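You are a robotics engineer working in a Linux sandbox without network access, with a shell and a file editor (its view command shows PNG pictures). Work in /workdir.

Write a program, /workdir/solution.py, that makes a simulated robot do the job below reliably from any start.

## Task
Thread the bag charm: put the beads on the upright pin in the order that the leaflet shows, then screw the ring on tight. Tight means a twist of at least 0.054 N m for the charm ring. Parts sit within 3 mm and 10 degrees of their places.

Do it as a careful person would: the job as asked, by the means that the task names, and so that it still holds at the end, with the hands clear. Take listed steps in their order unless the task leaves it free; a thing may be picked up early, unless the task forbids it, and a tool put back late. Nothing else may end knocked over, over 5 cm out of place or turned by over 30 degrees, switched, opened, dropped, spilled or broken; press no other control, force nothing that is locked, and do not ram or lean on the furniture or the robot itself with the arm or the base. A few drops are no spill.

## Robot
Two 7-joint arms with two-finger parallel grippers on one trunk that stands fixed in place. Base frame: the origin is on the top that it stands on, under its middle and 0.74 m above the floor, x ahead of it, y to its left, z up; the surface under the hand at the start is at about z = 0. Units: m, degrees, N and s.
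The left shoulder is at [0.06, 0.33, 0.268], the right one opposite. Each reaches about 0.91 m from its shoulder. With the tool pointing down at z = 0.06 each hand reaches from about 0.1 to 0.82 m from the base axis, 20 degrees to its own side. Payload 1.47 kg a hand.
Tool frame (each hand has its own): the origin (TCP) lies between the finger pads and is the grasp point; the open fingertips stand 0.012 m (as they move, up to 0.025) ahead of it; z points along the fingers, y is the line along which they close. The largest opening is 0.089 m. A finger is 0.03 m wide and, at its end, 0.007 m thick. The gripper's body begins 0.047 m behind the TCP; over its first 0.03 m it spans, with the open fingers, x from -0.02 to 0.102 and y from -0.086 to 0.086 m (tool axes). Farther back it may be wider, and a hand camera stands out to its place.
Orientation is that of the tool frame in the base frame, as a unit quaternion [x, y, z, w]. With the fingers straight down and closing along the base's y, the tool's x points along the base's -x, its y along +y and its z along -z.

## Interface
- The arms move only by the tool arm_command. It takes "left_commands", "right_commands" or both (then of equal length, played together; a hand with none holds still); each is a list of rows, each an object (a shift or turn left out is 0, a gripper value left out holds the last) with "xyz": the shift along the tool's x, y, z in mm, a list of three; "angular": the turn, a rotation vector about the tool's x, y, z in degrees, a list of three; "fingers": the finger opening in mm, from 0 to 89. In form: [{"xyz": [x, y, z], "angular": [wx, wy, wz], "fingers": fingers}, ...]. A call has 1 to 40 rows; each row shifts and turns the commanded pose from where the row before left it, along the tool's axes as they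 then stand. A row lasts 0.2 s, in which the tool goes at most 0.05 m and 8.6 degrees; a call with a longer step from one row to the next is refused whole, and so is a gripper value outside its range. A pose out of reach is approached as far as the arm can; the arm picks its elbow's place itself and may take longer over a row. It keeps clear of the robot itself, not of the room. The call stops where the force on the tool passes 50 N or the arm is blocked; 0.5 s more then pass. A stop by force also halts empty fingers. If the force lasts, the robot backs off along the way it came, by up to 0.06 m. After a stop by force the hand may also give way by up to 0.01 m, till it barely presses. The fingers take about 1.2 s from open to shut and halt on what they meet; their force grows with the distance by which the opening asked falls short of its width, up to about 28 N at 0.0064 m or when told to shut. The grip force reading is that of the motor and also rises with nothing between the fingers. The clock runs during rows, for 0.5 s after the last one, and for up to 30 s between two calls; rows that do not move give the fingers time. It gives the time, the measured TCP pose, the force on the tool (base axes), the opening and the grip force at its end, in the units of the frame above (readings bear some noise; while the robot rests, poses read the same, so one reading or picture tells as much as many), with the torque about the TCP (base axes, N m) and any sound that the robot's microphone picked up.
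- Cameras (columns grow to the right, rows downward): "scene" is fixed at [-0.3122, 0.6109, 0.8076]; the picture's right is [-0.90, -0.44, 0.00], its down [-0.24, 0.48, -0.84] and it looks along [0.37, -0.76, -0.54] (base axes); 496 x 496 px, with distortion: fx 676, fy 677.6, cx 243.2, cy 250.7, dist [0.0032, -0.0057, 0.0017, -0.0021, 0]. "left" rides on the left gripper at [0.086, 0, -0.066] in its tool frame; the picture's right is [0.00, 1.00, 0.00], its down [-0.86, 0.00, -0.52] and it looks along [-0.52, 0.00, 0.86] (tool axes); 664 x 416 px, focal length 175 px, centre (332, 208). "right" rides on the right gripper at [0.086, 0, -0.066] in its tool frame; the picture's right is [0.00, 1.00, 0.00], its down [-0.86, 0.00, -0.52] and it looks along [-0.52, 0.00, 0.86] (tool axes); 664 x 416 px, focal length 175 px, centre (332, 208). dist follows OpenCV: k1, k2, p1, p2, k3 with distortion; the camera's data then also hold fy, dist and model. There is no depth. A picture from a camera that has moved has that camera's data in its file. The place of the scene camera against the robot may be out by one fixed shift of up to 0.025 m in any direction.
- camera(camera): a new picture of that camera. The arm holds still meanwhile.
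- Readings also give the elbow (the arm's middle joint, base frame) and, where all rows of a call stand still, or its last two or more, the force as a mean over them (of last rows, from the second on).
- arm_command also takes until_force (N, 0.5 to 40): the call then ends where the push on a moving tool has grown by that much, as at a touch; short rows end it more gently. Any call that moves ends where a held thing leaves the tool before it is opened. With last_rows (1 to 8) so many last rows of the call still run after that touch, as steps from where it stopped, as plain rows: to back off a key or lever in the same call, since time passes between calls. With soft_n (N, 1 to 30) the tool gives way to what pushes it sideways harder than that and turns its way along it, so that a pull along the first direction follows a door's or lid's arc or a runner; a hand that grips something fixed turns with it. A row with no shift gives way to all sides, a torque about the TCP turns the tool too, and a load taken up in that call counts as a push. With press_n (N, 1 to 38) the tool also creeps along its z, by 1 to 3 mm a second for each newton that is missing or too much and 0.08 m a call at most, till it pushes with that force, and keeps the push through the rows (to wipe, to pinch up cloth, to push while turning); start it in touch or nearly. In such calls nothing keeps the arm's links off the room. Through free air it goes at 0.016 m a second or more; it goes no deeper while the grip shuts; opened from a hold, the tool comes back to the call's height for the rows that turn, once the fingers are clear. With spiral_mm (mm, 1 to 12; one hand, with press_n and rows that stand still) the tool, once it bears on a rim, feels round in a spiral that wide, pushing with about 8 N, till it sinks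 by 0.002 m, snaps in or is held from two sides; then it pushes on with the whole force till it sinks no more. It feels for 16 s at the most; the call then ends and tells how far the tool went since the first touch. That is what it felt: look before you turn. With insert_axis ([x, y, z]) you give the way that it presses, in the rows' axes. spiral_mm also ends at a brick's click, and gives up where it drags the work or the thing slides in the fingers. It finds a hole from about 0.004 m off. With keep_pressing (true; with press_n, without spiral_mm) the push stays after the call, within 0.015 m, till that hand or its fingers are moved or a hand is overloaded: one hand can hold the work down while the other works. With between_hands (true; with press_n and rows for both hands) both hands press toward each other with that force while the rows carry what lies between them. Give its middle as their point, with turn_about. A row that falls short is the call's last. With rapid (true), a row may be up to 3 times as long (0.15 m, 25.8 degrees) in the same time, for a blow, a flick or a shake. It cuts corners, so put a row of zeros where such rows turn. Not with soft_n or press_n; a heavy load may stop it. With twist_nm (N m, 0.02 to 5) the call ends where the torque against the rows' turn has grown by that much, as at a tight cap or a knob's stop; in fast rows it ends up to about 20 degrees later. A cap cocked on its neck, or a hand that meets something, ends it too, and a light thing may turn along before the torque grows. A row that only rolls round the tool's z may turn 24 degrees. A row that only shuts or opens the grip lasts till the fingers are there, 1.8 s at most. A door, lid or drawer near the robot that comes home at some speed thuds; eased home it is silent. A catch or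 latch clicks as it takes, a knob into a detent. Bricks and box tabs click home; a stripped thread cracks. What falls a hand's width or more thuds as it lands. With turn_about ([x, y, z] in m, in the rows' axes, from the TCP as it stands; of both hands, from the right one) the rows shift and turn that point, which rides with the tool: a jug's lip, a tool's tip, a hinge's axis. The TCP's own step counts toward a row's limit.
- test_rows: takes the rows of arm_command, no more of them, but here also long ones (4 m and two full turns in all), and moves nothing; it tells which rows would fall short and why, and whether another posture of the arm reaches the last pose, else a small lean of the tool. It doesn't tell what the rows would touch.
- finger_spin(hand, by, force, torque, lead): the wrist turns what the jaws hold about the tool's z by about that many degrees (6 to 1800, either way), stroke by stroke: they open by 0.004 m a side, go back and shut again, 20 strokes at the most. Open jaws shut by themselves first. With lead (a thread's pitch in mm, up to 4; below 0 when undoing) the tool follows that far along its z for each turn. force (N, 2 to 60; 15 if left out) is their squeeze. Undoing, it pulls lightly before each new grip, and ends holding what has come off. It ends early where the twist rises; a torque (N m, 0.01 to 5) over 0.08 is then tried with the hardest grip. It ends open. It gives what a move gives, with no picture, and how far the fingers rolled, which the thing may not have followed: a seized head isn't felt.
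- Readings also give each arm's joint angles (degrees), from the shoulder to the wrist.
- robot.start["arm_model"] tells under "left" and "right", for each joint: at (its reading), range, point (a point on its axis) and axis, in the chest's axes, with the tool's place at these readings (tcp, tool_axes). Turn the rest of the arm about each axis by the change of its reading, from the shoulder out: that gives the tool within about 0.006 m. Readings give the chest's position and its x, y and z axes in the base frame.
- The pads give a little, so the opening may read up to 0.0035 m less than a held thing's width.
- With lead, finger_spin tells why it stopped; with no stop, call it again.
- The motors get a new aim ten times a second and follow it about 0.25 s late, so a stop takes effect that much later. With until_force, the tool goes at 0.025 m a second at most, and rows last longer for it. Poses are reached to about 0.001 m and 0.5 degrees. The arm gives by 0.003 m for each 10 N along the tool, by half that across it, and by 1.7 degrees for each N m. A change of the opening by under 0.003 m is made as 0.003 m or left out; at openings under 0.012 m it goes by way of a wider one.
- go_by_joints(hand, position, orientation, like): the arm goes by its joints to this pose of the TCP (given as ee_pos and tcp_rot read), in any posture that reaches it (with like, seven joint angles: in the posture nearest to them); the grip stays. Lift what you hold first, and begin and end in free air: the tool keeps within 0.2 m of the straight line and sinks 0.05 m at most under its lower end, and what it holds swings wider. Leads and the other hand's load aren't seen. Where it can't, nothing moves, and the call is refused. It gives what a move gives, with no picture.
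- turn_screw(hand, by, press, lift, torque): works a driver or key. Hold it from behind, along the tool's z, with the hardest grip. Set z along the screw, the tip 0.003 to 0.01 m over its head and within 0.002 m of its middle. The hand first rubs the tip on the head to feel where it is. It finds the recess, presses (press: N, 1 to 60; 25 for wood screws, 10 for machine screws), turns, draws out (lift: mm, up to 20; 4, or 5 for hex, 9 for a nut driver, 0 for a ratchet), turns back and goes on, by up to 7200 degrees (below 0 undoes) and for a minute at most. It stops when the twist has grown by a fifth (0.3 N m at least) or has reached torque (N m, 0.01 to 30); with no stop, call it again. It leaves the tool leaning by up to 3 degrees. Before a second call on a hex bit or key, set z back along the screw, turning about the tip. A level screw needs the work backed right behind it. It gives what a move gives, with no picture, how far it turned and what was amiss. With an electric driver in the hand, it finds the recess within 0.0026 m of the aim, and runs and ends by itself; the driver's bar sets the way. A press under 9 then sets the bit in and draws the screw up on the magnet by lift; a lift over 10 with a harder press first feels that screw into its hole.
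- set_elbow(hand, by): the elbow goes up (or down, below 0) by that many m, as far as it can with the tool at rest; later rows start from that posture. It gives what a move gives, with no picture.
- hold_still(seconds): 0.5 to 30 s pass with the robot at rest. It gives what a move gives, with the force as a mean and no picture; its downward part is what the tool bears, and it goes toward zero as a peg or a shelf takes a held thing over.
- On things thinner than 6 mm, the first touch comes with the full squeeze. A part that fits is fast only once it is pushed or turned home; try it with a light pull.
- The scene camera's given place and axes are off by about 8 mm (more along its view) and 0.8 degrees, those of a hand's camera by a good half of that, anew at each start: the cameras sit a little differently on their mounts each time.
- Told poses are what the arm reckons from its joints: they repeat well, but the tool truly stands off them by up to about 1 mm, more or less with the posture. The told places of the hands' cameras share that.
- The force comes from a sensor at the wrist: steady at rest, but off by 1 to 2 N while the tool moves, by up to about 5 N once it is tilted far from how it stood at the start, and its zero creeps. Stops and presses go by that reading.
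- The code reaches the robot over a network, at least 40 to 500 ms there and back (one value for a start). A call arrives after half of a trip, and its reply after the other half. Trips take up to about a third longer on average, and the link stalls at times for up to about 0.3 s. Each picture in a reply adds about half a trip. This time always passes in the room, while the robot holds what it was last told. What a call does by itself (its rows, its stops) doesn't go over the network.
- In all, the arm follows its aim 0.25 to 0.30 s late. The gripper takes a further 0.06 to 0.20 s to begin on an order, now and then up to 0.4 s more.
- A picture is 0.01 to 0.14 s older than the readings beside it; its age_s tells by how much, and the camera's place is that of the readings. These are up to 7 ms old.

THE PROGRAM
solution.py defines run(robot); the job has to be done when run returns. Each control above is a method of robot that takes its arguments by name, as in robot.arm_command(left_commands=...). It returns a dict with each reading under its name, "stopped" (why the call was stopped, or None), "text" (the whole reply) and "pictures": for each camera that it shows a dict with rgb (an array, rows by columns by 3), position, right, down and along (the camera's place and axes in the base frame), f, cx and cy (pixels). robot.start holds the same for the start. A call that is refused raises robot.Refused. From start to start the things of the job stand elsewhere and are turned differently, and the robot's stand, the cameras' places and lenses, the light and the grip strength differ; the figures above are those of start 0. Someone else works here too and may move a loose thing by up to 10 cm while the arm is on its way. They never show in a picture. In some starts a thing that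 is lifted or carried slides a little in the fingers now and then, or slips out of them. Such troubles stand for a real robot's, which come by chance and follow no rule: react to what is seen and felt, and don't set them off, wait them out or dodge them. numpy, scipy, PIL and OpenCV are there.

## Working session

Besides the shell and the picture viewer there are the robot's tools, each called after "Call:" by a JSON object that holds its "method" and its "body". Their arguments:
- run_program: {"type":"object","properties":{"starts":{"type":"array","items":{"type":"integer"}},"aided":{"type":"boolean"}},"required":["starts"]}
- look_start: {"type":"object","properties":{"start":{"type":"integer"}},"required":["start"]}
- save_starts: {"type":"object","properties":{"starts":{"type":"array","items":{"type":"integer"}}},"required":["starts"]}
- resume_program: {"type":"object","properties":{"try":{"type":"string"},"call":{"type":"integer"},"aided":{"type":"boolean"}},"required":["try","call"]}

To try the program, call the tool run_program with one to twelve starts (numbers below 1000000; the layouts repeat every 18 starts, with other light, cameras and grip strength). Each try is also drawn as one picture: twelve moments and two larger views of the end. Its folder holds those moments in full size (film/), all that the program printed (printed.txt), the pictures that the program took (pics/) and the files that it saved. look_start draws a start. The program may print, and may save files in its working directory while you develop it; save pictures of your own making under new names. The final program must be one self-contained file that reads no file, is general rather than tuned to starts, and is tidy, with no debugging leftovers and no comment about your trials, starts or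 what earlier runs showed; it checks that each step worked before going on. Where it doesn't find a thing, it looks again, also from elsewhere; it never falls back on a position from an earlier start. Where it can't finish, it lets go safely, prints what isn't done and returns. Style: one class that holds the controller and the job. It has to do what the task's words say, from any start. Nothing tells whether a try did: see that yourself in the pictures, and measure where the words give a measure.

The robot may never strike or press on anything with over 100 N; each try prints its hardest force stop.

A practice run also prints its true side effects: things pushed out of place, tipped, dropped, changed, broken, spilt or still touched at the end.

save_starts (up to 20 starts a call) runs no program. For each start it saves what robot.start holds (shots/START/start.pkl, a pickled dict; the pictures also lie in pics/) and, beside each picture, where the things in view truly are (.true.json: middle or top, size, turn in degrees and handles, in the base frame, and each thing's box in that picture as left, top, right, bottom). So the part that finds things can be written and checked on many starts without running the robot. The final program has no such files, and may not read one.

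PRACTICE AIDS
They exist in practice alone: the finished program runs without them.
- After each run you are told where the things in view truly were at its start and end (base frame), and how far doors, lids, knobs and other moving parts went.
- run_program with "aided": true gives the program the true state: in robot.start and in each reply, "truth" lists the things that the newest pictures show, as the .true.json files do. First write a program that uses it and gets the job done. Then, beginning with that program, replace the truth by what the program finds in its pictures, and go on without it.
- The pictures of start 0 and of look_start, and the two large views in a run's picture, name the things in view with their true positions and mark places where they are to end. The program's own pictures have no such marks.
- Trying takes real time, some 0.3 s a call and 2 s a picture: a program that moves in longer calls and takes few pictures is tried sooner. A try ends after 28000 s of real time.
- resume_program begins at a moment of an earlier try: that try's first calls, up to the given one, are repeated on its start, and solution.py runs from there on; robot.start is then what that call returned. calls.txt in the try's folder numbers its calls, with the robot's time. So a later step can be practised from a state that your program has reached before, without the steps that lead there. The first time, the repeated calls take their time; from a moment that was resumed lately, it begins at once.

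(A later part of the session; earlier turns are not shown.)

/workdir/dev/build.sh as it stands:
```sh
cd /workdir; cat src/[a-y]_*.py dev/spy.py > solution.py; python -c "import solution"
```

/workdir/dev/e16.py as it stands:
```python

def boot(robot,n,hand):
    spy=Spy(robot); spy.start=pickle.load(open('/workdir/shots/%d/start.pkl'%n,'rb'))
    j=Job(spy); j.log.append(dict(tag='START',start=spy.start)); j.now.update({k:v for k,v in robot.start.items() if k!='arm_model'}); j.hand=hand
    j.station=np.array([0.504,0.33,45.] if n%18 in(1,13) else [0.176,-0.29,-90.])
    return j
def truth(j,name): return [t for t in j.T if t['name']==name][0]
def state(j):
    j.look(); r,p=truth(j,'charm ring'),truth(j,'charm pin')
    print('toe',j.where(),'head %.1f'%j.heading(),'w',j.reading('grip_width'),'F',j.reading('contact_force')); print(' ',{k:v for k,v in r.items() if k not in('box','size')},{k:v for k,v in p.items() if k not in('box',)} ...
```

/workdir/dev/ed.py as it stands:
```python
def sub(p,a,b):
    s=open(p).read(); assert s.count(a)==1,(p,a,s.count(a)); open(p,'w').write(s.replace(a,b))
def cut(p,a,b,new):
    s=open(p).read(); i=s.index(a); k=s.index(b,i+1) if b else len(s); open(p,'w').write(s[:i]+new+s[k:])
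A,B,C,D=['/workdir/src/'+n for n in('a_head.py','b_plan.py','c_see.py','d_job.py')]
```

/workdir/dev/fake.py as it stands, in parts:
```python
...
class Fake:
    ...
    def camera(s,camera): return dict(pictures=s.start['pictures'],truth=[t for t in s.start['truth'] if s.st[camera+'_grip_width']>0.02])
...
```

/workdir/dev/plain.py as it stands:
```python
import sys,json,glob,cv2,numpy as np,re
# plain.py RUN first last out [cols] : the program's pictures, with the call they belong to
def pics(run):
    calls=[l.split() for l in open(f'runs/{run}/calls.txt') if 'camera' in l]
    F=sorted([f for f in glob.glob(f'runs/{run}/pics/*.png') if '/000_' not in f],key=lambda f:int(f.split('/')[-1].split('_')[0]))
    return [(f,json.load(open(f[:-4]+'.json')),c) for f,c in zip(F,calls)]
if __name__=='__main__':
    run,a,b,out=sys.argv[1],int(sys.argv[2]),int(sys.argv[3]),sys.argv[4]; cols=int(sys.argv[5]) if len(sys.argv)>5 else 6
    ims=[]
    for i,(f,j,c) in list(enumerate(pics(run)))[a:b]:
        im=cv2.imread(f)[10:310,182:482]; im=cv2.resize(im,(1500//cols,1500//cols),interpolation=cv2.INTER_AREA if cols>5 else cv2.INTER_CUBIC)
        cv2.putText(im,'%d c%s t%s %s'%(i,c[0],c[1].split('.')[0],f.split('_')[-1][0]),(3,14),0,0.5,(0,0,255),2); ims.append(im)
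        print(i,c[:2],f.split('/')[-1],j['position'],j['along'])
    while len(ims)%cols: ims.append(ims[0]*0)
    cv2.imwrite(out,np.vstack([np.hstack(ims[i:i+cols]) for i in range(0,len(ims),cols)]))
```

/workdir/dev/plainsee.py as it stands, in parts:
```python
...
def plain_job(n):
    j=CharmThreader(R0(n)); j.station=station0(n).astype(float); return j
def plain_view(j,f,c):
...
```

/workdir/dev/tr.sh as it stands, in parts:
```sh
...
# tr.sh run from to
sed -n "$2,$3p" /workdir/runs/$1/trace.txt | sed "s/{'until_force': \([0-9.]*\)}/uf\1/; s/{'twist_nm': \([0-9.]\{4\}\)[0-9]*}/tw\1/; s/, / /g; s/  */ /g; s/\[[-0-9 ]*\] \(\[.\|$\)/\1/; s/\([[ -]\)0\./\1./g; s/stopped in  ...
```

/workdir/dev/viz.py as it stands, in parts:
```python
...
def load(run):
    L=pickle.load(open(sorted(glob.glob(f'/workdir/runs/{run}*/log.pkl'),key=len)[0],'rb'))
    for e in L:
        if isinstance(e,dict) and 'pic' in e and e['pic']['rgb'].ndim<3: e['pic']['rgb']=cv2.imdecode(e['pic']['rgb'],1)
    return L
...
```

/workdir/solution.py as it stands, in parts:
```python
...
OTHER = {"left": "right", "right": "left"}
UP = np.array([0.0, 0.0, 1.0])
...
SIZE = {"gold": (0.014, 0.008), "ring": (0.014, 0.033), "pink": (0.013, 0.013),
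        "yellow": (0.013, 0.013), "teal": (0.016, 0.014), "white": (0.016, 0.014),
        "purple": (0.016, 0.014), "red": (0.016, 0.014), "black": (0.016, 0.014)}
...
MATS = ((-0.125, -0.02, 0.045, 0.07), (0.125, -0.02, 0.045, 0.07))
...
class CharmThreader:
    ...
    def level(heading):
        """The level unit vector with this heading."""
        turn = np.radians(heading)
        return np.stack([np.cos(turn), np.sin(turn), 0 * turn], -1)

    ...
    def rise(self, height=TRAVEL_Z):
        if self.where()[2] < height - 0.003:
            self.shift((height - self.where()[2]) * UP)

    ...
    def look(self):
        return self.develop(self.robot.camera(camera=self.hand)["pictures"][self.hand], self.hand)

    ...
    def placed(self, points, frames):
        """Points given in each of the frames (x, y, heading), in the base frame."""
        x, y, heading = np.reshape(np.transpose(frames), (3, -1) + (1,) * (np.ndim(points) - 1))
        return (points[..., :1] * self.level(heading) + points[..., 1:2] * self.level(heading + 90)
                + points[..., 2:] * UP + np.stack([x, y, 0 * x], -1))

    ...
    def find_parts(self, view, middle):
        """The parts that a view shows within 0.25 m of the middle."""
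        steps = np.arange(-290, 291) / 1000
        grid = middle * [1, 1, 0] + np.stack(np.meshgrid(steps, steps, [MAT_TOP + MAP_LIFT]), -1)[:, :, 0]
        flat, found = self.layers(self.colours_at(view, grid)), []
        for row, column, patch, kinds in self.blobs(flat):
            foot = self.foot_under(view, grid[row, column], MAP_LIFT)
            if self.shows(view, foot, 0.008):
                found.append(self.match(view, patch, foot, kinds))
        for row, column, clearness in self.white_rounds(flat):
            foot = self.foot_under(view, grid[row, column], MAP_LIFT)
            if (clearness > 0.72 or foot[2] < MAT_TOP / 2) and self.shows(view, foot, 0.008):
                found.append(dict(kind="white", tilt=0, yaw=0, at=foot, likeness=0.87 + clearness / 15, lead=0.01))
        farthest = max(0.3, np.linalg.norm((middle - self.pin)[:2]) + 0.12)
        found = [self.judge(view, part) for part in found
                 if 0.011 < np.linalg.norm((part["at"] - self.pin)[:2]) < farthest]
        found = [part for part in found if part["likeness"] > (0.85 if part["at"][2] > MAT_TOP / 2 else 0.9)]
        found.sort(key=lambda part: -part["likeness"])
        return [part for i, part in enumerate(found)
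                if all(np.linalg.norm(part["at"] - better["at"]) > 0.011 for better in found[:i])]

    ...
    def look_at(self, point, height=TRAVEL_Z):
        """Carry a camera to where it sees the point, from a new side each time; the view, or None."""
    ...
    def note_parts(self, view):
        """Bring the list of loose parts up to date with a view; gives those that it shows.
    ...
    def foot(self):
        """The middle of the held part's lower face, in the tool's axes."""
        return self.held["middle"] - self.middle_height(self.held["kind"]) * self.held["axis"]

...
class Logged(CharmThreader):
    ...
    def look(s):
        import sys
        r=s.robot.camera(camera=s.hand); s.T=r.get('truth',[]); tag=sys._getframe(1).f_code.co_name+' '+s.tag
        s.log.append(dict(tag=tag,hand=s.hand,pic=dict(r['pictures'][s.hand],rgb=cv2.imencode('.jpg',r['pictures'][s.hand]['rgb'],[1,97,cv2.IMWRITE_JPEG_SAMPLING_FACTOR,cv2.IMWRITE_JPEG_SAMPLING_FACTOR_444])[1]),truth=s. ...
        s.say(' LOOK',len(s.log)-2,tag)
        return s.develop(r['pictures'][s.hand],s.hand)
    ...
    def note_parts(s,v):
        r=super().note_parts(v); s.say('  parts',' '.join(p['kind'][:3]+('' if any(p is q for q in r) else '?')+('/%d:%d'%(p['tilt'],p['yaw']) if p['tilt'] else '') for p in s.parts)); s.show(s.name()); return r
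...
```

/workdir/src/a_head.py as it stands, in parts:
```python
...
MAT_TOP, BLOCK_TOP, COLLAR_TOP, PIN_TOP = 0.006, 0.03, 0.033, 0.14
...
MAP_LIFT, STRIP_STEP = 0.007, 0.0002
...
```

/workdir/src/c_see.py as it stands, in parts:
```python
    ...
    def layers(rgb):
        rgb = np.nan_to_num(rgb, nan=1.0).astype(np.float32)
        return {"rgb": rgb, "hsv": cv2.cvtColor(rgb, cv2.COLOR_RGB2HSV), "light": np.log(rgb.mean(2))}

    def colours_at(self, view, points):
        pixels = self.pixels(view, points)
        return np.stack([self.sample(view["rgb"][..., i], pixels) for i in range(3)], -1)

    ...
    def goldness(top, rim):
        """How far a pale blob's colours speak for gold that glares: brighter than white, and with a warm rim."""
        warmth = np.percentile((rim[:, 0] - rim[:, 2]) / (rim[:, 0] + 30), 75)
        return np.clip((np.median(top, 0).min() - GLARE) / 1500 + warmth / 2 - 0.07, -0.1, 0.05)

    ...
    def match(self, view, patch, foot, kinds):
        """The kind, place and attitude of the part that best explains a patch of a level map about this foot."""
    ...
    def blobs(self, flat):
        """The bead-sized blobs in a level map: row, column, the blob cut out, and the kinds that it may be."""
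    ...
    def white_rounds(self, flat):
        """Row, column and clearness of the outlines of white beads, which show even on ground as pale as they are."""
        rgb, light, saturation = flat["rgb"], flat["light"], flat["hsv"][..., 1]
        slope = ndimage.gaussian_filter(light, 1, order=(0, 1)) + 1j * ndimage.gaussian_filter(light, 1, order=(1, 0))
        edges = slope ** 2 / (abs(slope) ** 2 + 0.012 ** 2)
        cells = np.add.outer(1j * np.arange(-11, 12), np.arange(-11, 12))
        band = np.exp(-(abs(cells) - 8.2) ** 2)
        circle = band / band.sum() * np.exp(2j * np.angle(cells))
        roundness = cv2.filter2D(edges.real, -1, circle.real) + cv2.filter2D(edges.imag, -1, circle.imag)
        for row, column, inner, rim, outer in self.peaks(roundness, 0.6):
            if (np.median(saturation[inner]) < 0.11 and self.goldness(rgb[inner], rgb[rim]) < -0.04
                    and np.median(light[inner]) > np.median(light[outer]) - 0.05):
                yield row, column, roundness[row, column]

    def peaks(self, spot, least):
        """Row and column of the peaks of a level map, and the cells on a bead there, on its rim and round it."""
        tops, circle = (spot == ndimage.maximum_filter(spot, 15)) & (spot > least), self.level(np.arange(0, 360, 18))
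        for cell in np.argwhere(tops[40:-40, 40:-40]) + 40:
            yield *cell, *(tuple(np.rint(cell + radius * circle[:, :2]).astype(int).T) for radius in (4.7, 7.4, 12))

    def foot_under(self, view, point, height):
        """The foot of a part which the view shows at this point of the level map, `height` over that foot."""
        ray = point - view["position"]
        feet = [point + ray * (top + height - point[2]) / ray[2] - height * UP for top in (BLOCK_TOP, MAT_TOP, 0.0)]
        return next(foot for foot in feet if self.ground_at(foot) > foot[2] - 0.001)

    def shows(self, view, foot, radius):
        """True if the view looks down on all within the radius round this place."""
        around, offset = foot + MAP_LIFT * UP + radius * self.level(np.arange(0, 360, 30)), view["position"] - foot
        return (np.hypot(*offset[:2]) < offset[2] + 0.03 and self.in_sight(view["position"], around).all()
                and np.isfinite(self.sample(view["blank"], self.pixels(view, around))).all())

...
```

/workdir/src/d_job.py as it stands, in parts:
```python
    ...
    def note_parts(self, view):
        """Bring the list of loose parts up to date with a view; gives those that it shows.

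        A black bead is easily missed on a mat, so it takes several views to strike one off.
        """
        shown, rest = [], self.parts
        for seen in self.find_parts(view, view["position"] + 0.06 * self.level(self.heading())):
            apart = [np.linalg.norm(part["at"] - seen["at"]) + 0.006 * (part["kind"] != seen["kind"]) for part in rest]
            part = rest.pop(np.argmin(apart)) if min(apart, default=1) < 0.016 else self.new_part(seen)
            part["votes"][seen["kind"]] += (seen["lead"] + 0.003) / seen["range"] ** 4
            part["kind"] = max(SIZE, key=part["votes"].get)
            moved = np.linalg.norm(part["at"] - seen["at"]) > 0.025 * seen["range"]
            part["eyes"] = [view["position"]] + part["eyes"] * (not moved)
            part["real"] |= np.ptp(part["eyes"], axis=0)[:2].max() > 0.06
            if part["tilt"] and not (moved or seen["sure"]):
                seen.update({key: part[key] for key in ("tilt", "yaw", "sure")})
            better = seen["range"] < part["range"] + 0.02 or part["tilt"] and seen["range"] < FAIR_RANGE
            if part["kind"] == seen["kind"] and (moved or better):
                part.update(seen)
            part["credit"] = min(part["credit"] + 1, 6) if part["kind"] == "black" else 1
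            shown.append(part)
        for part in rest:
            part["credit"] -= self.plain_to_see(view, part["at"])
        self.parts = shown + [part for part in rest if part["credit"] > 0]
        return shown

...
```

View /tmp/m.png

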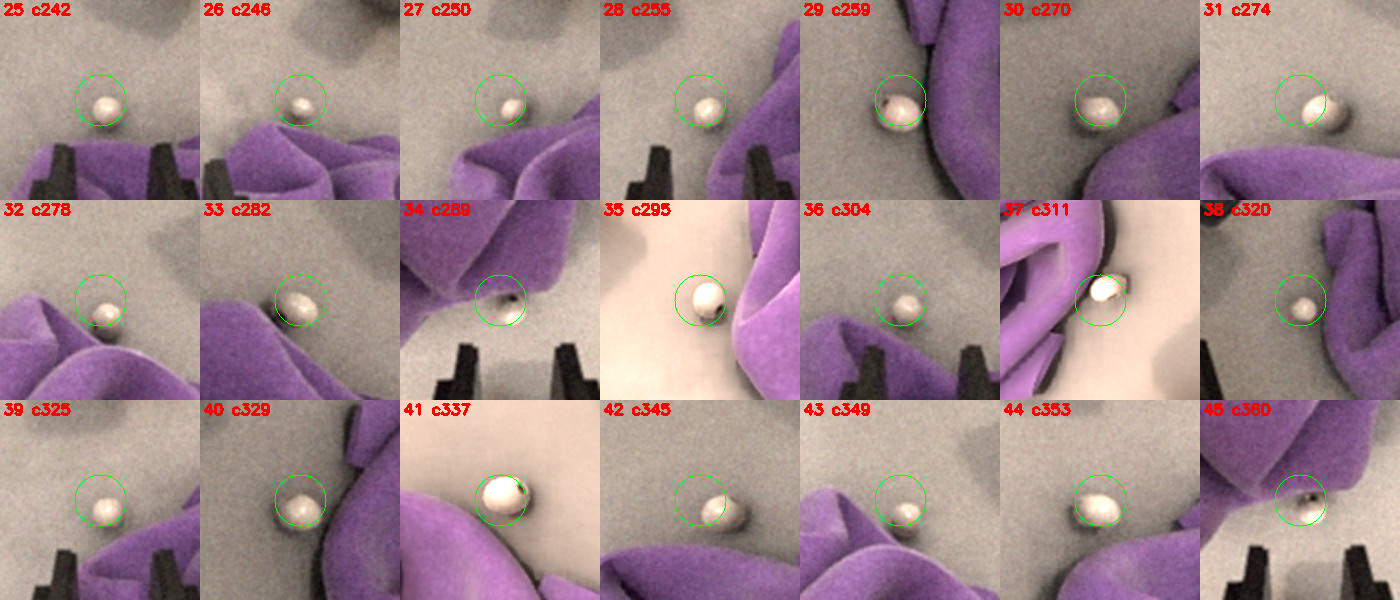

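```bash
cd /workdir && cat > /tmp/w.py <<'EOF'
import sys; sys.path.insert(0,'dev')
from plainsee import *
j=plain_job(72); P=np.array([0.156,0.0,0]); PP=pics('039_start72')
for i,(f,c,call) in list(enumerate(PP))[25:140]:
    if np.linalg.norm((P-c['position'])[:2])>0.07 and i>45 or np.linalg.norm((P-c['position'])[:2])>0.2: continue
    v=plain_view(j,f,c); steps=np.arange(-90,91)/1000
    grid=P+np.stack(np.meshgrid(steps,steps,[MAT_TOP+MAP_LIFT]),-1)[:,:,0]; flat=j.layers(j.colours_at(v,grid))
    rgb,light,saturation=flat["rgb"],flat["light"],flat["hsv"][...,1]; out=[]
    for sg,fl in((1,0.012),(1.3,0.007),(1.6,0.005)):
        slope=ndimage.gaussian_filter(light,sg,order=(0,1))+1j*ndimage.gaussian_filter(light,sg,order=(1,0)); edges=slope**2/(abs(slope)**2+fl**2)
        cells=np.add.outer(1j*np.arange(-11,12),np.arange(-11,12)); band=np.exp(-(abs(cells)-8.2)**2); circle=band/band.sum()*np.exp(2j*np.angle(cells))
        R=cv2.filter2D(edges.real,-1,circle.real)+cv2.filter2D(edges.imag,-1,circle.imag); out.append('%.2f'%R[80:101,80:101].max())
        if sg==1: ex=[('sat %.2f gold %.2f dl %.2f'%(np.median(saturation[a]),j.goldness(rgb[a],rgb[b]),np.median(light[a])-np.median(light[o]))) for r,cc,a,b,o in j.peaks(R,0.35) if abs(r-90)<10 and abs(cc-90)<10]
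    B=[j.match(v,p,j.foot_under(v,grid[r,cc],MAP_LIFT),k) for r,cc,p,k in j.blobs(flat) if abs(r-90)<10 and abs(cc-90)<10]
    print(i,out,ex,j.shows(v,P,0.008),[(b['kind'],round(float(b['likeness']),2)) for b in B])
EOF
export OMP_NUM_THREADS=1; python /tmp/w.py; cat dev/evalparts.py dev/table.py | head -70
```

```text
25 ['0.54', '0.59', '0.65'] ['sat 0.04 gold -0.10 dl 0.28'] True [('gold', 0.82), ('gold', 0.83)]
26 ['0.64', '0.69', '0.74'] ['sat 0.01 gold -0.10 dl 0.30'] True [('white', 0.83)]
27 ['0.74', '0.80', '0.83'] ['sat 0.03 gold -0.10 dl 0.34'] True [('white', 0.84), ('white', 0.87)]
28 ['0.70', '0.75', '0.78'] ['sat 0.06 gold -0.10 dl 0.36'] True [('white', 0.85), ('white', 0.86)]
29 ['0.81', '0.82', '0.87'] ['sat 0.07 gold -0.10 dl 0.66'] True [('white', 0.91), ('white', 0.92)]
30 ['0.85', '0.88', '0.91'] ['sat 0.06 gold -0.10 dl 0.66'] True [('white', 0.87), ('white', 0.9)]
31 ['0.70', '0.77', '0.81'] ['sat 0.06 gold -0.10 dl 0.37'] True [('white', 0.81), ('white', 0.83)]
32 ['0.58', '0.65', '0.65'] ['sat 0.03 gold -0.10 dl 0.17'] True [('white', 0.78)]
33 ['0.58', '0.64', '0.69'] ['sat 0.03 gold -0.10 dl 0.23'] True [('white', 0.79)]
34 ['0.36', '0.42', '0.47'] ['sat 0.03 gold -0.10 dl 0.10'] True []
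35 ['0.71', '0.77', '0.81'] ['sat 0.03 gold -0.10 dl 0.38'] True [('white', 0.83), ('white', 0.85)]
36 ['0.59', '0.63', '0.66'] ['sat 0.05 gold -0.10 dl 0.28'] True [('white', 0.83), ('white', 0.84)]
38 ['0.92', '0.93', '0.94'] ['sat 0.05 gold -0.10 dl 0.60'] True [('white', 0.94), ('white', 0.95)]
39 ['0.66', '0.70', '0.72'] ['sat 0.05 gold -0.10 dl 0.32'] True [('white', 0.83)]
40 ['0.87', '0.90', '0.91'] ['sat 0.05 gold -0.10 dl 0.78'] True [('white', 0.88), ('white', 0.92)]
41 ['0.74', '0.78', '0.83'] ['sat 0.03 gold -0.10 dl 0.58'] True [('white', 0.85), ('white', 0.86)]
42 ['0.70', '0.75', '0.80'] ['sat 0.05 gold -0.10 dl 0.35'] True [('white', 0.84), ('white', 0.86)]
43 ['0.50', '0.54', '0.57'] ['sat 0.05 gold -0.10 dl 0.23'] True [('white', 0.77)]
44 ['0.81', '0.85', '0.87'] ['sat 0.04 gold -0.10 dl 0.52'] True [('white', 0.85), ('white', 0.87)]
45 ['0.47', '0.53', '0.56'] ['sat 0.03 gold -0.10 dl 0.18'] True [('white', 0.78)]
61 ['0.57', '0.62', '0.67'] ['sat 0.06 gold -0.10 dl 0.29'] True [('white', 0.81), ('white', 0.82)]
64 ['0.78', '0.82', '0.84'] ['sat 0.04 gold -0.10 dl 0.41'] True [('white', 0.87), ('white', 0.91)]
79 ['0.47', '0.51', '0.55'] ['sat 0.05 gold -0.10 dl 0.25'] True [('white', 0.82)]
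91 ['0.63', '0.70', '0.75'] ['sat 0.06 gold -0.10 dl 0.31'] True [('white', 0.82), ('white', 0.86)]
98 ['0.20', '0.29', '0.37'] [] True []
import sys; sys.path.insert(0,'/workdir/dev')
from lib import *
from collections import defaultdict,Counter
from multiprocessing import Pool
def one(run):
    j,L=job_for(run); j.station=station0(j.n); out=[]; bad=[]
    j.leaflet=L[-1].get('leaflet',None); done=set()
    for i,e in enumerate(L[:140]):
        if e['tag'].split()[0] not in('look_at','pick') or not e['truth']: continue
        v=view_of(j,e); j.stack_top=e.get('stack',0.13); T=[p for p in tparts(e['truth']) if 0<p['at'][2]<0.045 and np.linalg.norm((p['at']-j.pin)[:2])>0.01]
        key=(tuple(np.round(v['position']*50)),str(sorted(str(p['at']) for p in T)))
        if key in done: continue
        done.add(key)
        P=j.find_parts(v,v['position']+0.06*j.level(j.heading())); h=j.heading()
        def cut(c,lab):
            g=c*[1,1,0]+0.013*UP+np.stack(np.meshgrid(*[np.arange(-22,22,0.44)/1000]*2,[0]),-1)[:,:,0]; bad.append((np.nan_to_num(j.colours_at(v,g))*1.3,lab))
        for p in P:
            q=min(T,key=lambda q:np.linalg.norm((q['at']-p['at'])[:2]),default=None); d=np.linalg.norm((p['at']-q['at'])[:2])*1000 if q else 99
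            if d>(16 if q and q['kind']=='ring' and q['tilt']>10 else 9): out.append(('FP',p['kind'],p['range'])); cut(p['at'],'FP%s %.2f %.2f'%(p['kind'][:2],p['range'],p.get('cl',0))) if p['range']<0.42 else 0; continue
            q['hit']=1
            if q['kind']!=p['kind']: out.append(('X',q['kind']+'>'+p['kind'],p['range'])); cut(p['at'],'%s>%s %.2f %.1f'%(q['kind'][:2],p['kind'][:2],p['range'],p.get('cl',0))); continue
            if q['kind']=='black': continue
            tq=min(q['tilt'],180-q['tilt']) if q['kind']!='ring' else q['tilt']; ax,dep=j.hole_axis(v,p); th=np.degrees(np.arccos(np.clip(ax[2],-1,1)))
            if tq>10:
                out.append(('lying',q['kind'],p['range'],tq,p['tilt'],p['sure'],th,dep))
                if p['range']<0.3 and (p['sure'] and abs(p['tilt']-tq)>15): cut(p['at'],'L%d>%d %d %.2f'%(tq,p['tilt'],p['yaw'],dep))
                continue
            if p['tilt']: out.append(('T',p['kind'],p['range'])); cut(p['at'],'T%d %.3f %.2f'%(th,dep,p['range']))
            out.append(('ok',p['kind'],p['range'],p['likeness'],d,th,dep,p['lead']))
        for q in T:
            if 'hit' not in q and j.plain_to_see(v,np.r_[q['at'][:2],j.ground_at(q['at'])]):
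                d=v['position']-q['at']; out.append(('miss',q['kind'],d@d/d[2])); cut(q['at'],'miss %s %.2f'%(q['kind'][:3],d@d/d[2]))
    return out,bad
R=Pool(2).map(one,sys.argv[1:],1); out=sum((r[0] for r in R),[]); bad=sum((r[1] for r in R),[])
for lo,hi in((0,0.22),(0.22,0.3),(0.3,0.45),(0.45,2)):
    o=[x for x in out if lo<x[2]<=hi]; print('range',hi,dict(Counter(x[0]+' '+x[1] for x in o if x[0] not in('ok','lying'))))
    if hi<0.4:
      for k in SIZE:
        a=np.array([x[3:] for x in o if x[0]=='ok' and x[1]==k])
        if len(a): print('  %-6s n%3d like %.2f/%.2f err %.1f/%.1f tilt %d/%d depth %.3f/%.3f lead %.3f'%(k,len(a),a[:,0].min(),np.median(a[:,0]),np.median(a[:,1]),a[:,1].max(),np.median(a[:,2]),a[:,2].max(),a[:,3].min(),np.median(a[:,3]),a[:,4].min()))
      print('  lying',dict(Counter('%s%d>%d%s'%(x[1][:2],x[3],round(x[4]/5)*5,'' if x[5] else '?') for x in o if x[0]=='lying')))
if bad: sheet([b[0] for b in bad[:65]],13,labels=[b[1] for b in bad])
exec(open('/workdir/dev/routes.py').read().split("if __name__")[0])
def table(j,p,leans=LEANS,step=10):
    balls=j.hand_balls(OPENING)
    for lean in leans:
        out=[]
        for h in range(0,360,step):
            r=j.pick_route(p,p['yaw']+h,lean,0)
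            if not r: continue
            g=np.min([j.room_distance(a+balls[:,:3]@b.T,balls[:,3],p)-balls[:,3] for a,b in r['poses']],0)
            if g.min()<=0:
                if g.min()>-0.015: out.append('%d:b%d(%.0f)'%((p['yaw']+h)%360,g.argmin(),g.min()*1e3))
                continue
            pl=[(x['cost'],hd[0]) for hd in HANDS for x in j.plans(hd,[r],OPENING,p)[:1]]
            a,b=r['poses'][2]; cam=j.post_distance(a+b@balls[5,:3],j.robot_posts()[2:4])[0].min()-0.02
            out.append('%d:o%d c%.1f%s %s%s'%((p['yaw']+h)%360,r['opening']*1e3,r['cost'],'B'*len(r['in_the_way']),'%.1f%s'%min(pl) if pl else '--',' cam%.0f'%(cam*1e3) if cam<0.025 else ''))
        print('lean',lean,' | '.join(out))
if __name__=='__main__':
    j=job0(int(sys.argv[1])); c=np.array([float(sys.argv[2]),float(sys.argv[3])])
    print([(p['kind'],(p['at'][:2]*1000).astype(int).tolist()) for p in j.parts])
    table(j,min(j.parts,key=lambda p:np.linalg.norm(p['at'][:2]-c)))
```

```bash
cd /workdir && export OMP_NUM_THREADS=1 OPENBLAS_NUM_THREADS=1; RUNS="030_start25 030_start39 030_start44 026_start8 034_start44 035_start55"; python dev/evalparts.py $RUNS | grep "^range"; python - <<'EOF'
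exec(open('dev/ed.py').read())
sub(C,'''        for row, column, inner, rim, outer in self.peaks(roundness, 0.6):
            if (np.median(saturation[inner]) < 0.11 and self.goldness(rgb[inner], rgb[rim]) < -0.04
                    and np.median(light[inner]) > np.median(light[outer]) - 0.05):
''','''        for row, column, inner, rim, outer in self.peaks(roundness, 0.48):
            brighter = np.median(light[inner]) - np.median(light[outer])
            if (np.median(saturation[inner]) < 0.11 and self.goldness(rgb[inner], rgb[rim]) < -0.04
                    and brighter > (-0.05 if roundness[row, column] > 0.6 else 0.15)):
''')
sub(D,'''        A black bead is easily missed on a mat, so it takes several views to strike one off.''','''        A black bead, or any part on the bare table, is easily missed, so it takes several views to strike one off.''')
sub(D,'''min(part["credit"] + 1, 6) if part["kind"] == "black" else 1''','''min(part["credit"] + 1, 6 if part["kind"] == "black" else 1 if part["at"][2] > 0.003 else 4)''')
EOF
python dev/evalparts.py $RUNS | grep "^range"; awk 'length>120' src/*.py; grep -n "def sheet" -A12 dev/viz.py | grep imwrite
```

```text
range 0.22 {'miss black': 1, 'FP white': 2}
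range 0.3 {'FP black': 2, 'miss gold': 1, 'FP white': 7, 'T gold': 1, 'miss black': 1, 'FP purple': 1}
range 0.45 {'FP gold': 3, 'X ring>gold': 1, 'miss gold': 2, 'FP white': 24, 'T gold': 2, 'X yellow>gold': 1, 'X gold>yellow': 1, 'FP black': 1, 'FP yellow': 1, 'FP red': 1}
range 2 {'FP gold': 4, 'FP white': 3, 'X ring>gold': 1, 'FP black': 5, 'FP yellow': 4, 'FP red': 1, 'X teal>black': 1}
range 0.22 {'FP white': 13, 'miss black': 1}
range 0.3 {'FP black': 2, 'miss gold': 1, 'FP white': 16, 'T gold': 1, 'miss black': 1, 'FP purple': 1}
range 0.45 {'FP gold': 3, 'X ring>gold': 1, 'miss gold': 2, 'FP white': 37, 'T gold': 2, 'X yellow>gold': 1, 'X gold>yellow': 1, 'FP black': 1, 'FP yellow': 1, 'FP red': 1}
range 2 {'FP gold': 4, 'FP white': 4, 'X ring>gold': 1, 'FP black': 5, 'FP yellow': 4, 'FP red': 1, 'X teal>black': 1}
            part["credit"] = min(part["credit"] + 1, 6 if part["kind"] == "black" else 1 if part["at"][2] > 0.003 else 4)
21-    cv2.imwrite(out,M[...,::-1])
```

```bash
cd /workdir && export OMP_NUM_THREADS=1 OPENBLAS_NUM_THREADS=1; python - <<'EOF'
exec(open('dev/ed.py').read())
sub(C,'''            brighter = np.median(light[inner]) - np.median(light[outer])
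''','')
sub(C,'''and brighter > (-0.05 if roundness[row, column] > 0.6 else 0.15)):''','''and np.median(light[inner]) > np.median(light[outer]) - 0.05):''')
sub(C,"self.peaks(roundness, 0.48)","self.peaks(roundness, 0.45)")
sub(C,'''            if (clearness > 0.72 or foot[2] < MAT_TOP / 2) and self.shows(view, foot, 0.008):
                found.append(dict(kind="white", tilt=0, yaw=0, at=foot, likeness=0.87 + clearness / 15, lead=0.01))
''','''            expected = any(part["real"] and part["kind"] == "white" and np.linalg.norm(part["at"] - foot) < 0.007
                           for part in self.parts)
            least = 0.72 if foot[2] > MAT_TOP / 2 else 0.45 if expected else 0.6
            if clearness > least and self.shows(view, foot, 0.008):
                likeness = max(0.87 + clearness / 15, 0.91)
                found.append(dict(kind="white", tilt=0, yaw=0, at=foot, likeness=likeness, lead=0.01))
''')
sub(D,'''            part["credit"] = min(part["credit"] + 1, 6 if part["kind"] == "black" else 1 if part["at"][2] > 0.003 else 4)
''','''            most = 6 if part["kind"] == "black" else 4 if part["at"][2] < MAT_TOP / 2 else 1
            part["credit"] = min(part["credit"] + 1, most)
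''')
EOF
awk 'length>120' src/*.py
cat >> dev/e16.py <<'EOF'
ORDER=['gold','teal','white','pink','purple','white','red','gold']
def boot2(robot,n,hand,done):
    import json
    j=boot(robot,n,hand); j.look(); j.leaflet=None
    T=j.T+robot.camera(camera='scene')['truth']+robot.camera(camera=OTHER[hand])['truth']
    for m in range(n%18,n+1,18):
        for c in('scene','left','right'):
            try: T+=json.load(open('/workdir/shots/%d/pics/000_%s.true.json'%(m,c)))['things']
            except OSError: pass
    L=[t for t in T if t['name']=='bag charm leaflet'][0]; j.leaflet=np.r_[(np.array(L['centre'])-0.098*j.level(L['yaw']+90))[:2],L['yaw']]
    j.stack_top+=sum(SIZE[k][1] for k in ORDER[:done]); j.needed=ORDER[done:]+['ring']; j.rise()
    for mat in j.placed(np.array(MATS)[:, :3] * [1, 1, 0], j.station)[0]: j.note_parts(j.look_at(mat + MAT_TOP * UP))
    j.survey=lambda:ORDER[done:]
    return j
def finish(j,f):
    try: f(); print('DONE',j.now['time'])
    except Exception: print(traceback.format_exc()[-300:])
    j.tag='end'; j.held=None; j.look(); pickle.dump(j.log,open('log.pkl','wb'))
EOF
sh dev/build.sh; cat dev/e16.py >> solution.py; cat >> solution.py <<'EOF'
def run(robot):
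    j=boot2(robot,71,'right',8); n=[0]; d=j.deliver
    def deliver(k):
        n[0]+=1
        if n[0]>8: raise RuntimeError('enough')
        return d(k)
    j.deliver=deliver; finish(j,j.work)
EOF
```

```text
(no output)
```

Call:
{"method": "resume_program", "body": {"try": "039_start71", "call": 403, "aided": true}}

```text
start 71: the program ran to its end; ended at 1661 s after 273 calls; force stops 0; side effects: none; picture: runs/045_start71/film.png
truly, at the start (base frame, m): gold flat bead middle [0.198, -0.139, 0.01], turned -100.0 degrees; teal round bead middle [0.112, -0.414, 0.013], turned -100.0 degrees; white round bead middle [0.134, -0.132, 0.013], turned -100.0 degrees; pink square bead middle [0.192, -0.44, 0.013], turned -84.0 degrees; purple round bead middle [0.092, -0.187, 0.013], turned -97.0 degrees; white round bead middle [0.145, -0.384, 0.013], turned -81.0 degrees; red round bead middle [0.197, -0.194, 0.013], turned -122.0 degrees; gold flat bead middle [0.109, -0.452, 0.01], turned -96.0 degrees; charm ring middle [0.187, -0.395, 0.022], turned -83.0 degrees; pink gift box right front ear middle [0.047, -0.776, 0.002], turned to -0.0 degrees (shut 90.0, open 0.0); pink gift box wall top middle [0.156, -0.743, 0.002], turned to -0.0 degrees (shut 90.0, open 0.0); pink gift box inner wall middle [0.156, -0.713, 0.002], turned to -0.0 degrees (shut 90.0, open 0.0); powder compact middle [0.086, -0.62, 0.009], turned -90.0 degrees; pink gift box front wall middle [0.156, -0.774, 0.002], turned to -0.0 degrees (shut 90.0, open 0.0); bag charm leaflet middle [0.438, -0.247, 0.133], turned -103.0 degrees; pink gift box right side middle [0.047, -0.868, 0.002], turned to -0.0 degrees (shut 90.0, open 0.0)
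truly, at the end (base frame, m): gold flat bead middle [0.176, -0.29, 0.128], turned -61.0 degrees; teal round bead middle [0.176, -0.29, 0.048], turned -73.0 degrees; white round bead middle [0.176, -0.29, 0.062], turned -80.0 degrees; pink square bead middle [0.176, -0.29, 0.075], turned -1.0 degrees; purple round bead middle [0.176, -0.29, 0.089], turned -54.0 degrees; white round bead middle [0.176, -0.29, 0.103], turned -31.0 degrees; red round bead middle [0.176, -0.29, 0.117], turned -97.0 degrees; gold flat bead middle [0.176, -0.29, 0.037], turned -28.0 degrees; charm ring middle [0.176, -0.29, 0.15], turned 43.0 degrees; charm pin middle [0.176, -0.29, 0.073], turned -91.0 degrees; black round bead middle [0.156, -0.19, 0.013], turned -90.0 degrees; bag charm leaflet middle [0.438, -0.247, 0.133], turned -103.0 degrees; yellow square bead middle [0.156, -0.44, 0.013], turned -90.0 degrees; mascara carton middle [0.206, -0.62, 0.009], turned -87.0 degrees; powder compact middle [0.086, -0.62, 0.009], turned -90.0 degrees
truly, parts that move: pink gift box right front ear turns from 90 (shut) to 0 (open) degrees: -0 at the start, -0 to -0 on the way, -0 at the end; pink gift box wall top turns from 90 (shut) to 0 (open) degrees: -0 at the start, -0 to -0 on the way, -0 at the end; pink gift box inner wall turns from 90 (shut) to 0 (open) degrees: -0 at the start, -0 to -0 on the way, -0 at the end; pink gift box front wall turns from 90 (shut) to 0 (open) degrees: -0 at the start, -0 to -0 on the way, -0 at the end; pink gift box right side turns from 90 (shut) to 0 (open) degrees: -0 at the start, -0 to -0 on the way, -0 at the end
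[search ring 2] [no ring m5 t0/104 x1] [no ring m4 t104/104] [no ring TRIED m1 t104/104] [search ring 4] [move ring l-6 t104/104 x1] [SLIP ring put_down w14.0] [search ring 1] [no ring m2 t104/104 x1] [move ring l66 t104/104] [no ring m2 t0/0] ring l 1 ; s16:0.05 s17:0.14 Done: the beads are on the pin, and the ring bore a twist of 0.14 N m.
DONE 1659.9
```

```bash
cd /workdir && grep -v "^ plans\|go_ \|  parts" runs/045_start71/trace.txt | sed 's/ F \[[^]]*\] Tz [^ ]*//; s/\[ *-\?[0-9]\+ \+-\?[0-9]\+ [- 0-9]*\]//; s/the force on the tool changed.*//; s/.until_force.: //' | awk '/^==/{n++} n>=2 && n<=8' | cut -c1-150 | grep -v "n[0-9]*  t" | head -150
```

```text
== ring
 CHOSE [ 0.2209 -0.2328  0.    ] 0 15 {'ring': 31.7}
  arm l n1 26.0 t974 [0.2656, -0.2123, 0.2112] w 0.0255  
GO left {'opening': 0.021, 'cost': 2.664, 'heading': 205.0, 'lean': 45.0, 'aside': 0.0, 'width': 0.014, 'ready': 1.0} 3.3s
  arm l n1 21.0 t975 [0.2655, -0.2122, 0.2113] w 0.0207  
  arm l n7 {6} t982 [0.2659, -0.2115, 0.0712] w 0.0207  
 LOOK 7 pick ring
   T charm ring [0.222, -0.239, 0.005] 8.0 104
== ring
 CHOSE [ 0.2209 -0.2284  0.    ] 104 280 {'ring': 59.6}
GO left None 0.0s
GO right {'opening': 0.034, 'cost': 14.527, 'heading': 470.0, 'lean': 53.0, 'aside': 0.0, 'width': 0.022, 'ready': 0.0} 3.1s
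  arm r n1 34.0 t993 [0.2436, -0.298, 0.2038] w 0.0336  
  arm r n7 {6} t1000 [0.2443, -0.2993, 0.0645] w 0.0336  
 LOOK 8 pick ring
   T charm ring [0.222, -0.239, 0.005] 8.0 104
  arm r n1 34.0 t1002 [0.2441, -0.2992, 0.0646] w 0.0336  
  arm r n3 {6} t1005 [0.2338, -0.2748, 0.0451] w 0.0336  
  arm r n10 {4} t1007 [0.2312, -0.2649, 0.0379] w 0.0336  ["stopped in row 7 (right hand): 
== ring
  arm l n1 26.0 t1020 [0.1046, -0.1237, 0.2182] w 0.0255  
GO left {'cost': 2.082} 3.8s
  arm l n9 {5} t1024 [0.1043, -0.1236, 0.1379] w 0.0255  
 LOOK 9 look_at ring
   T charm ring [0.222, -0.239, 0.005] 8.0 104
  arm r n1 26.0 t1032 [0.2622, -0.4018, 0.2175] w 0.0255  
GO right {'cost': 1.115} 3.1s
  arm r n8 {5} t1037 [0.2631, -0.4015, 0.1384] w 0.0255  
 LOOK 10 look_at ring
   T charm ring [0.222, -0.239, 0.005] 8.0 104
GO left {'cost': 2.123} 1.9s
  arm l n8 {5} t1047 [0.3097, -0.0999, 0.138] w 0.0255  
 LOOK 11 look_at ring
   T charm ring [0.222, -0.239, 0.005] 8.0 104
GO left {'cost': 1.766} 2.4s
  arm l n8 {5} t1057 [0.1583, -0.0461, 0.1386] w 0.0255  
 LOOK 12 look_at ring
   T charm ring [0.222, -0.239, 0.005] 8.0 104
 CHOSE [ 0.2201 -0.2277  0.    ] 104 280 {'ring': 88.2}
GO right {'cost': 1.584} 1.5s
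  arm r n17 {5} t1070 [0.2206, -0.3631, 0.0533] w 0.0255  
 LOOK 13 look_at ring
   T charm ring [0.222, -0.239, 0.005] 8.0 104
GO right None 0.0s
GO left {'opening': 0.034, 'cost': 15.337, 'heading': 630.0, 'lean': -6.0, 'aside': 0.0, 'width': 0.022, 'ready': 0.0} 5.1s
  arm l n1 34.0 t1084 [0.2229, -0.2421, 0.2263] w 0.0336  
  arm l n7 {6} t1090 [0.2238, -0.241, 0.0865] w 0.0336  
 LOOK 14 pick ring
   T charm ring [0.222, -0.239, 0.005] 8.0 104
  arm l n1 34.0 t1093 [0.224, -0.241, 0.087] w 0.0336  
  arm l n3 {6} t1095 [0.2226, -0.2371, 0.0566] w 0.0336  
  arm l n10 {4} t1098 [0.2232, -0.2344, 0.0263] w 0.0336  
  arm l n15 {3} t1100 [0.2232, -0.2344, 0.0263] w 0.0336  ["stopped in row 4 (left hand): 
  arm l n1 0 t1104 [0.2227, -0.2336, 0.0276] w 0.0221  
GO left {'opening': 0.032, 'cost': 8.93} 5.4s
  arm l n9 {6} t1125 [0.1667, -0.1299, 0.0457] w 0.014  
SLIP
  arm l n1 26.0 t1127 [0.1666, -0.1296, 0.0456] w 0.026  
MEET False
  arm l n1 26.0 t1128 [0.1667, -0.1296, 0.0456] w 0.026  
== ring
GO left {'cost': 2.663} 2.3s
  arm l n8 {5} t1142 [0.1998, -0.0175, 0.1382] w 0.026  
 LOOK 15 look_at ring
   T charm ring [0.112, -0.137, 0.011] 111.0 104
 CHOSE [ 0.1234 -0.1312  0.006 ] 104 200 {'ring': 3.9}
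GO left {'cost': 2.027} 1.7s
  arm l n16 {5} t1154 [0.1083, -0.0002, 0.059] w 0.026  
 LOOK 16 look_at ring
   T charm ring [0.112, -0.137, 0.011] 111.0 104
GO left None 0.0s
GO right {'opening': 0.034, 'cost': 9.482, 'heading': 380.0, 'lean': 66.0, 'aside': 0.0, 'width': 0.022, 'ready': 0.0} 7.5s
  arm r n1 34.0 t1172 [0.0427, -0.1618, 0.1956] w 0.0336  
  arm r n7 {6} t1178 [0.0431, -0.1612, 0.0558] w 0.0336  
 LOOK 17 pick ring
   T charm ring [0.112, -0.137, 0.011] 111.0 104
== ring
 CHOSE [ 0.1239 -0.1329  0.006 ] 104 200 {'ring': 22.2}
GO right None 0.0s
  arm r n1 26.0 t1186 [0.0436, -0.1622, 0.1961] w 0.0255  
GO right {'opening': 0.034, 'cost': 12.217, 'heading': 380.0, 'lean': 66.0, 'aside': 0.0, 'width': 0.022, 'ready': 0.0} 3.5s
  arm r n1 34.0 t1188 [0.0436, -0.1622, 0.1961] w 0.0336  
  arm r n8 {6} t1194 [0.0434, -0.1618, 0.0554] w 0.0336  
 LOOK 18 pick ring
   T charm ring [0.112, -0.137, 0.011] 111.0 104
  arm r n1 34.0 t1197 [0.0436, -0.1619, 0.0555] w 0.0336  
  arm r n3 {6} t1199 [0.0694, -0.1534, 0.0442] w 0.0336  
  arm r n11 {4} t1202 [0.0955, -0.1427, 0.0308] w 0.0336  
  arm r n14 {3} t1204 [0.095, -0.1424, 0.0298] w 0.0336  ["stopped in row 4 (right hand): 
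  arm r n1 0 t1208 [0.095, -0.1434, 0.0316] w 0.0216  
  REFUSED go_by_joints it found no way there; nothing moved
  REFUSED go_by_joints it found no way there; nothing moved
GO right {'opening': 0.032, 'cost': 0.378} 14.8s
  arm r n10 {6} t1238 [0.2098, -0.4484, 0.0686] w 0.0216  
  arm r n11 {4} t1241 [0.2021, -0.4339, 0.0419] w 0.0216  
  arm r n14 {3} t1243 [0.2022, -0.4347, 0.0387] w 0.0216  ["stopped in row 6 (right hand): 
  arm r n1 32.300000000000004 t1245 [0.2022, -0.4346, 0.0387] w 0.0325  
== ring
 CHOSE [ 0.191 -0.415  0.006] 0 300 {}
  arm r n1 26.0 t1258 [0.2114, -0.4593, 0.2174] w 0.0255  
GO right {'opening': 0.026, 'cost': 0.173, 'heading': 475.0, 'lean': 45.0, 'aside': 0.0, 'width': 0.014, 'ready': 1.0} 3.4s
  arm r n1 26.0 t1259 [0.2114, -0.4593, 0.2175] w 0.0255  
  arm r n8 {6} t1266 [0.2116, -0.4595, 0.0773] w 0.0255  
 LOOK 19 pick ring
   T charm ring [0.192, -0.417, 0.022] 34.0 0
== ring
 CHOSE [ 0.1927 -0.4159  0.006 ] 0 35 {'ring': 30.2}
GO left {'opening': 0.026, 'cost': 0.451, 'heading': 220.0, 'lean': 45.0, 'aside': 0.0, 'width': 0.014, 'ready': 1.0} 3.3s
  arm l n1 26.0 t1277 [0.2311, -0.384, 0.2169] w 0.026  
  arm l n7 {6} t1284 [0.23, -0.3846, 0.078] w 0.026  
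 LOOK 20 pick ring
   T charm ring [0.192, -0.417, 0.022] 34.0 0
  arm l n1 26.0 t1286 [0.23, -0.3847, 0.0783] w 0.026  
  arm l n3 {6} t1288 [0.2138, -0.3991, 0.055] w 0.026  
  arm l n10 {4} t1292 [0.1978, -0.4133, 0.036] w 0.026  
  arm l n14 {3} t1293 [0.198, -0.4134, 0.0344] w 0.026  ["stopped in row 3 (left hand): 
  arm l n1 0 t1298 [0.1977, -0.413, 0.0363] w 0.014  
GO left {'heading': 230.0, 'cost': 0.0} 2.6s
 LOOK 21 sight ring
 LOOK 22 sight ring
SIGHT [ 0.004  -0.2032  0.    ] [-0.1432  0.0004 -0.1431] [ 0.181  -0.2293  0.1087]
   T charm ring [0.181, -0.229, 0.124] 44.0 0
   T charm pin [0.176, -0.29, 0.073] -90.0 0
  arm l n15 {3} t1322 [0.1839, -0.2891, 0.1699] w 0.014  ["stopped in row 15 (left hand): 
  arm l n15 {3} t1330 [0.18, -0.2848, 0.1663] w 0.014  ["stopped in row 13 (left hand): 
  arm l n19 {2.5} t1334 [0.1755, -0.2909, 0.1662] w 0.014  ["stopped in row 15 (left hand): 
  arm l n30 {2.5} t1340 [0.1845, -0.2794, 0.1664] w 0.0137  ["stopped in row 24 (left hand): 
  arm l n19 {8} t1347 [0.1824, -0.2878, 0.1659] w 0.0137  
  arm l n1 26.0 t1349 [0.1827, -0.2877, 0.1649] w 0.026  
  arm l n1 0 t1352 [0.182, -0.2884, 0.1778] w 0.0036  
  arm l n1 26.0 t1354 [0.182, -0.2884, 0.1777] w 0.026  
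  arm l n1 34.0 t1371 [0.1777, -0.2873, 0.2236] w 0.0339  
GO left {'heading': 60.0, 'lean': -10.0, 'sweep': 90.0, 'cost': 0.4} 7.0s
  arm l n11 {5} t1377 [0.1807, -0.2891, 0.1737] w 0.0339  
  arm l n1 0 t1380 [0.1788, -0.2893, 0.1741] w 0.0036  
  arm l n18 {'twist_nm': 0.065} t1385 [0.1786, -0.291, 0.1739] w 0.0036  
  arm l n1 34.0 t1387 [0.1789, -0.2911, 0.1738] w 0.0339  
STROKE -30 0.01
  arm l n1 0 t1393 [0.1775, -0.2871, 0.1749] w 0.0216  
  arm l n37 {'twist_nm': 0.065} t1401 [0.1789, -0.2911, 0.1745] w 0.0216  
  arm l n1 34.0 t1403 [0.1787, -0.2906, 0.1734] w 0.0344  
STROKE -120 0.009
  arm l n1 0 t1409 [0.1779, -0.2872, 0.1744] w 0.0036  
  arm l n36 {'twist_nm': 0.065} t1418 [0.1786, -0.2904, 0.1742] w 0.0036  
  arm l n1 34.0 t1419 [0.1786, -0.2904, 0.1741] w 0.0339  
STROKE -30 -0.0
  arm l n1 0 t1426 [0.1774, -0.2873, 0.1746] w 0.0216  
  arm l n37 {'twist_nm': 0.065} t1434 [0.179, -0.2905, 0.1747] w 0.0216  
  arm l n1 34.0 t1435 [0.1792, -0.2903, 0.1744] w 0.0344  
STROKE -120 0.02
```

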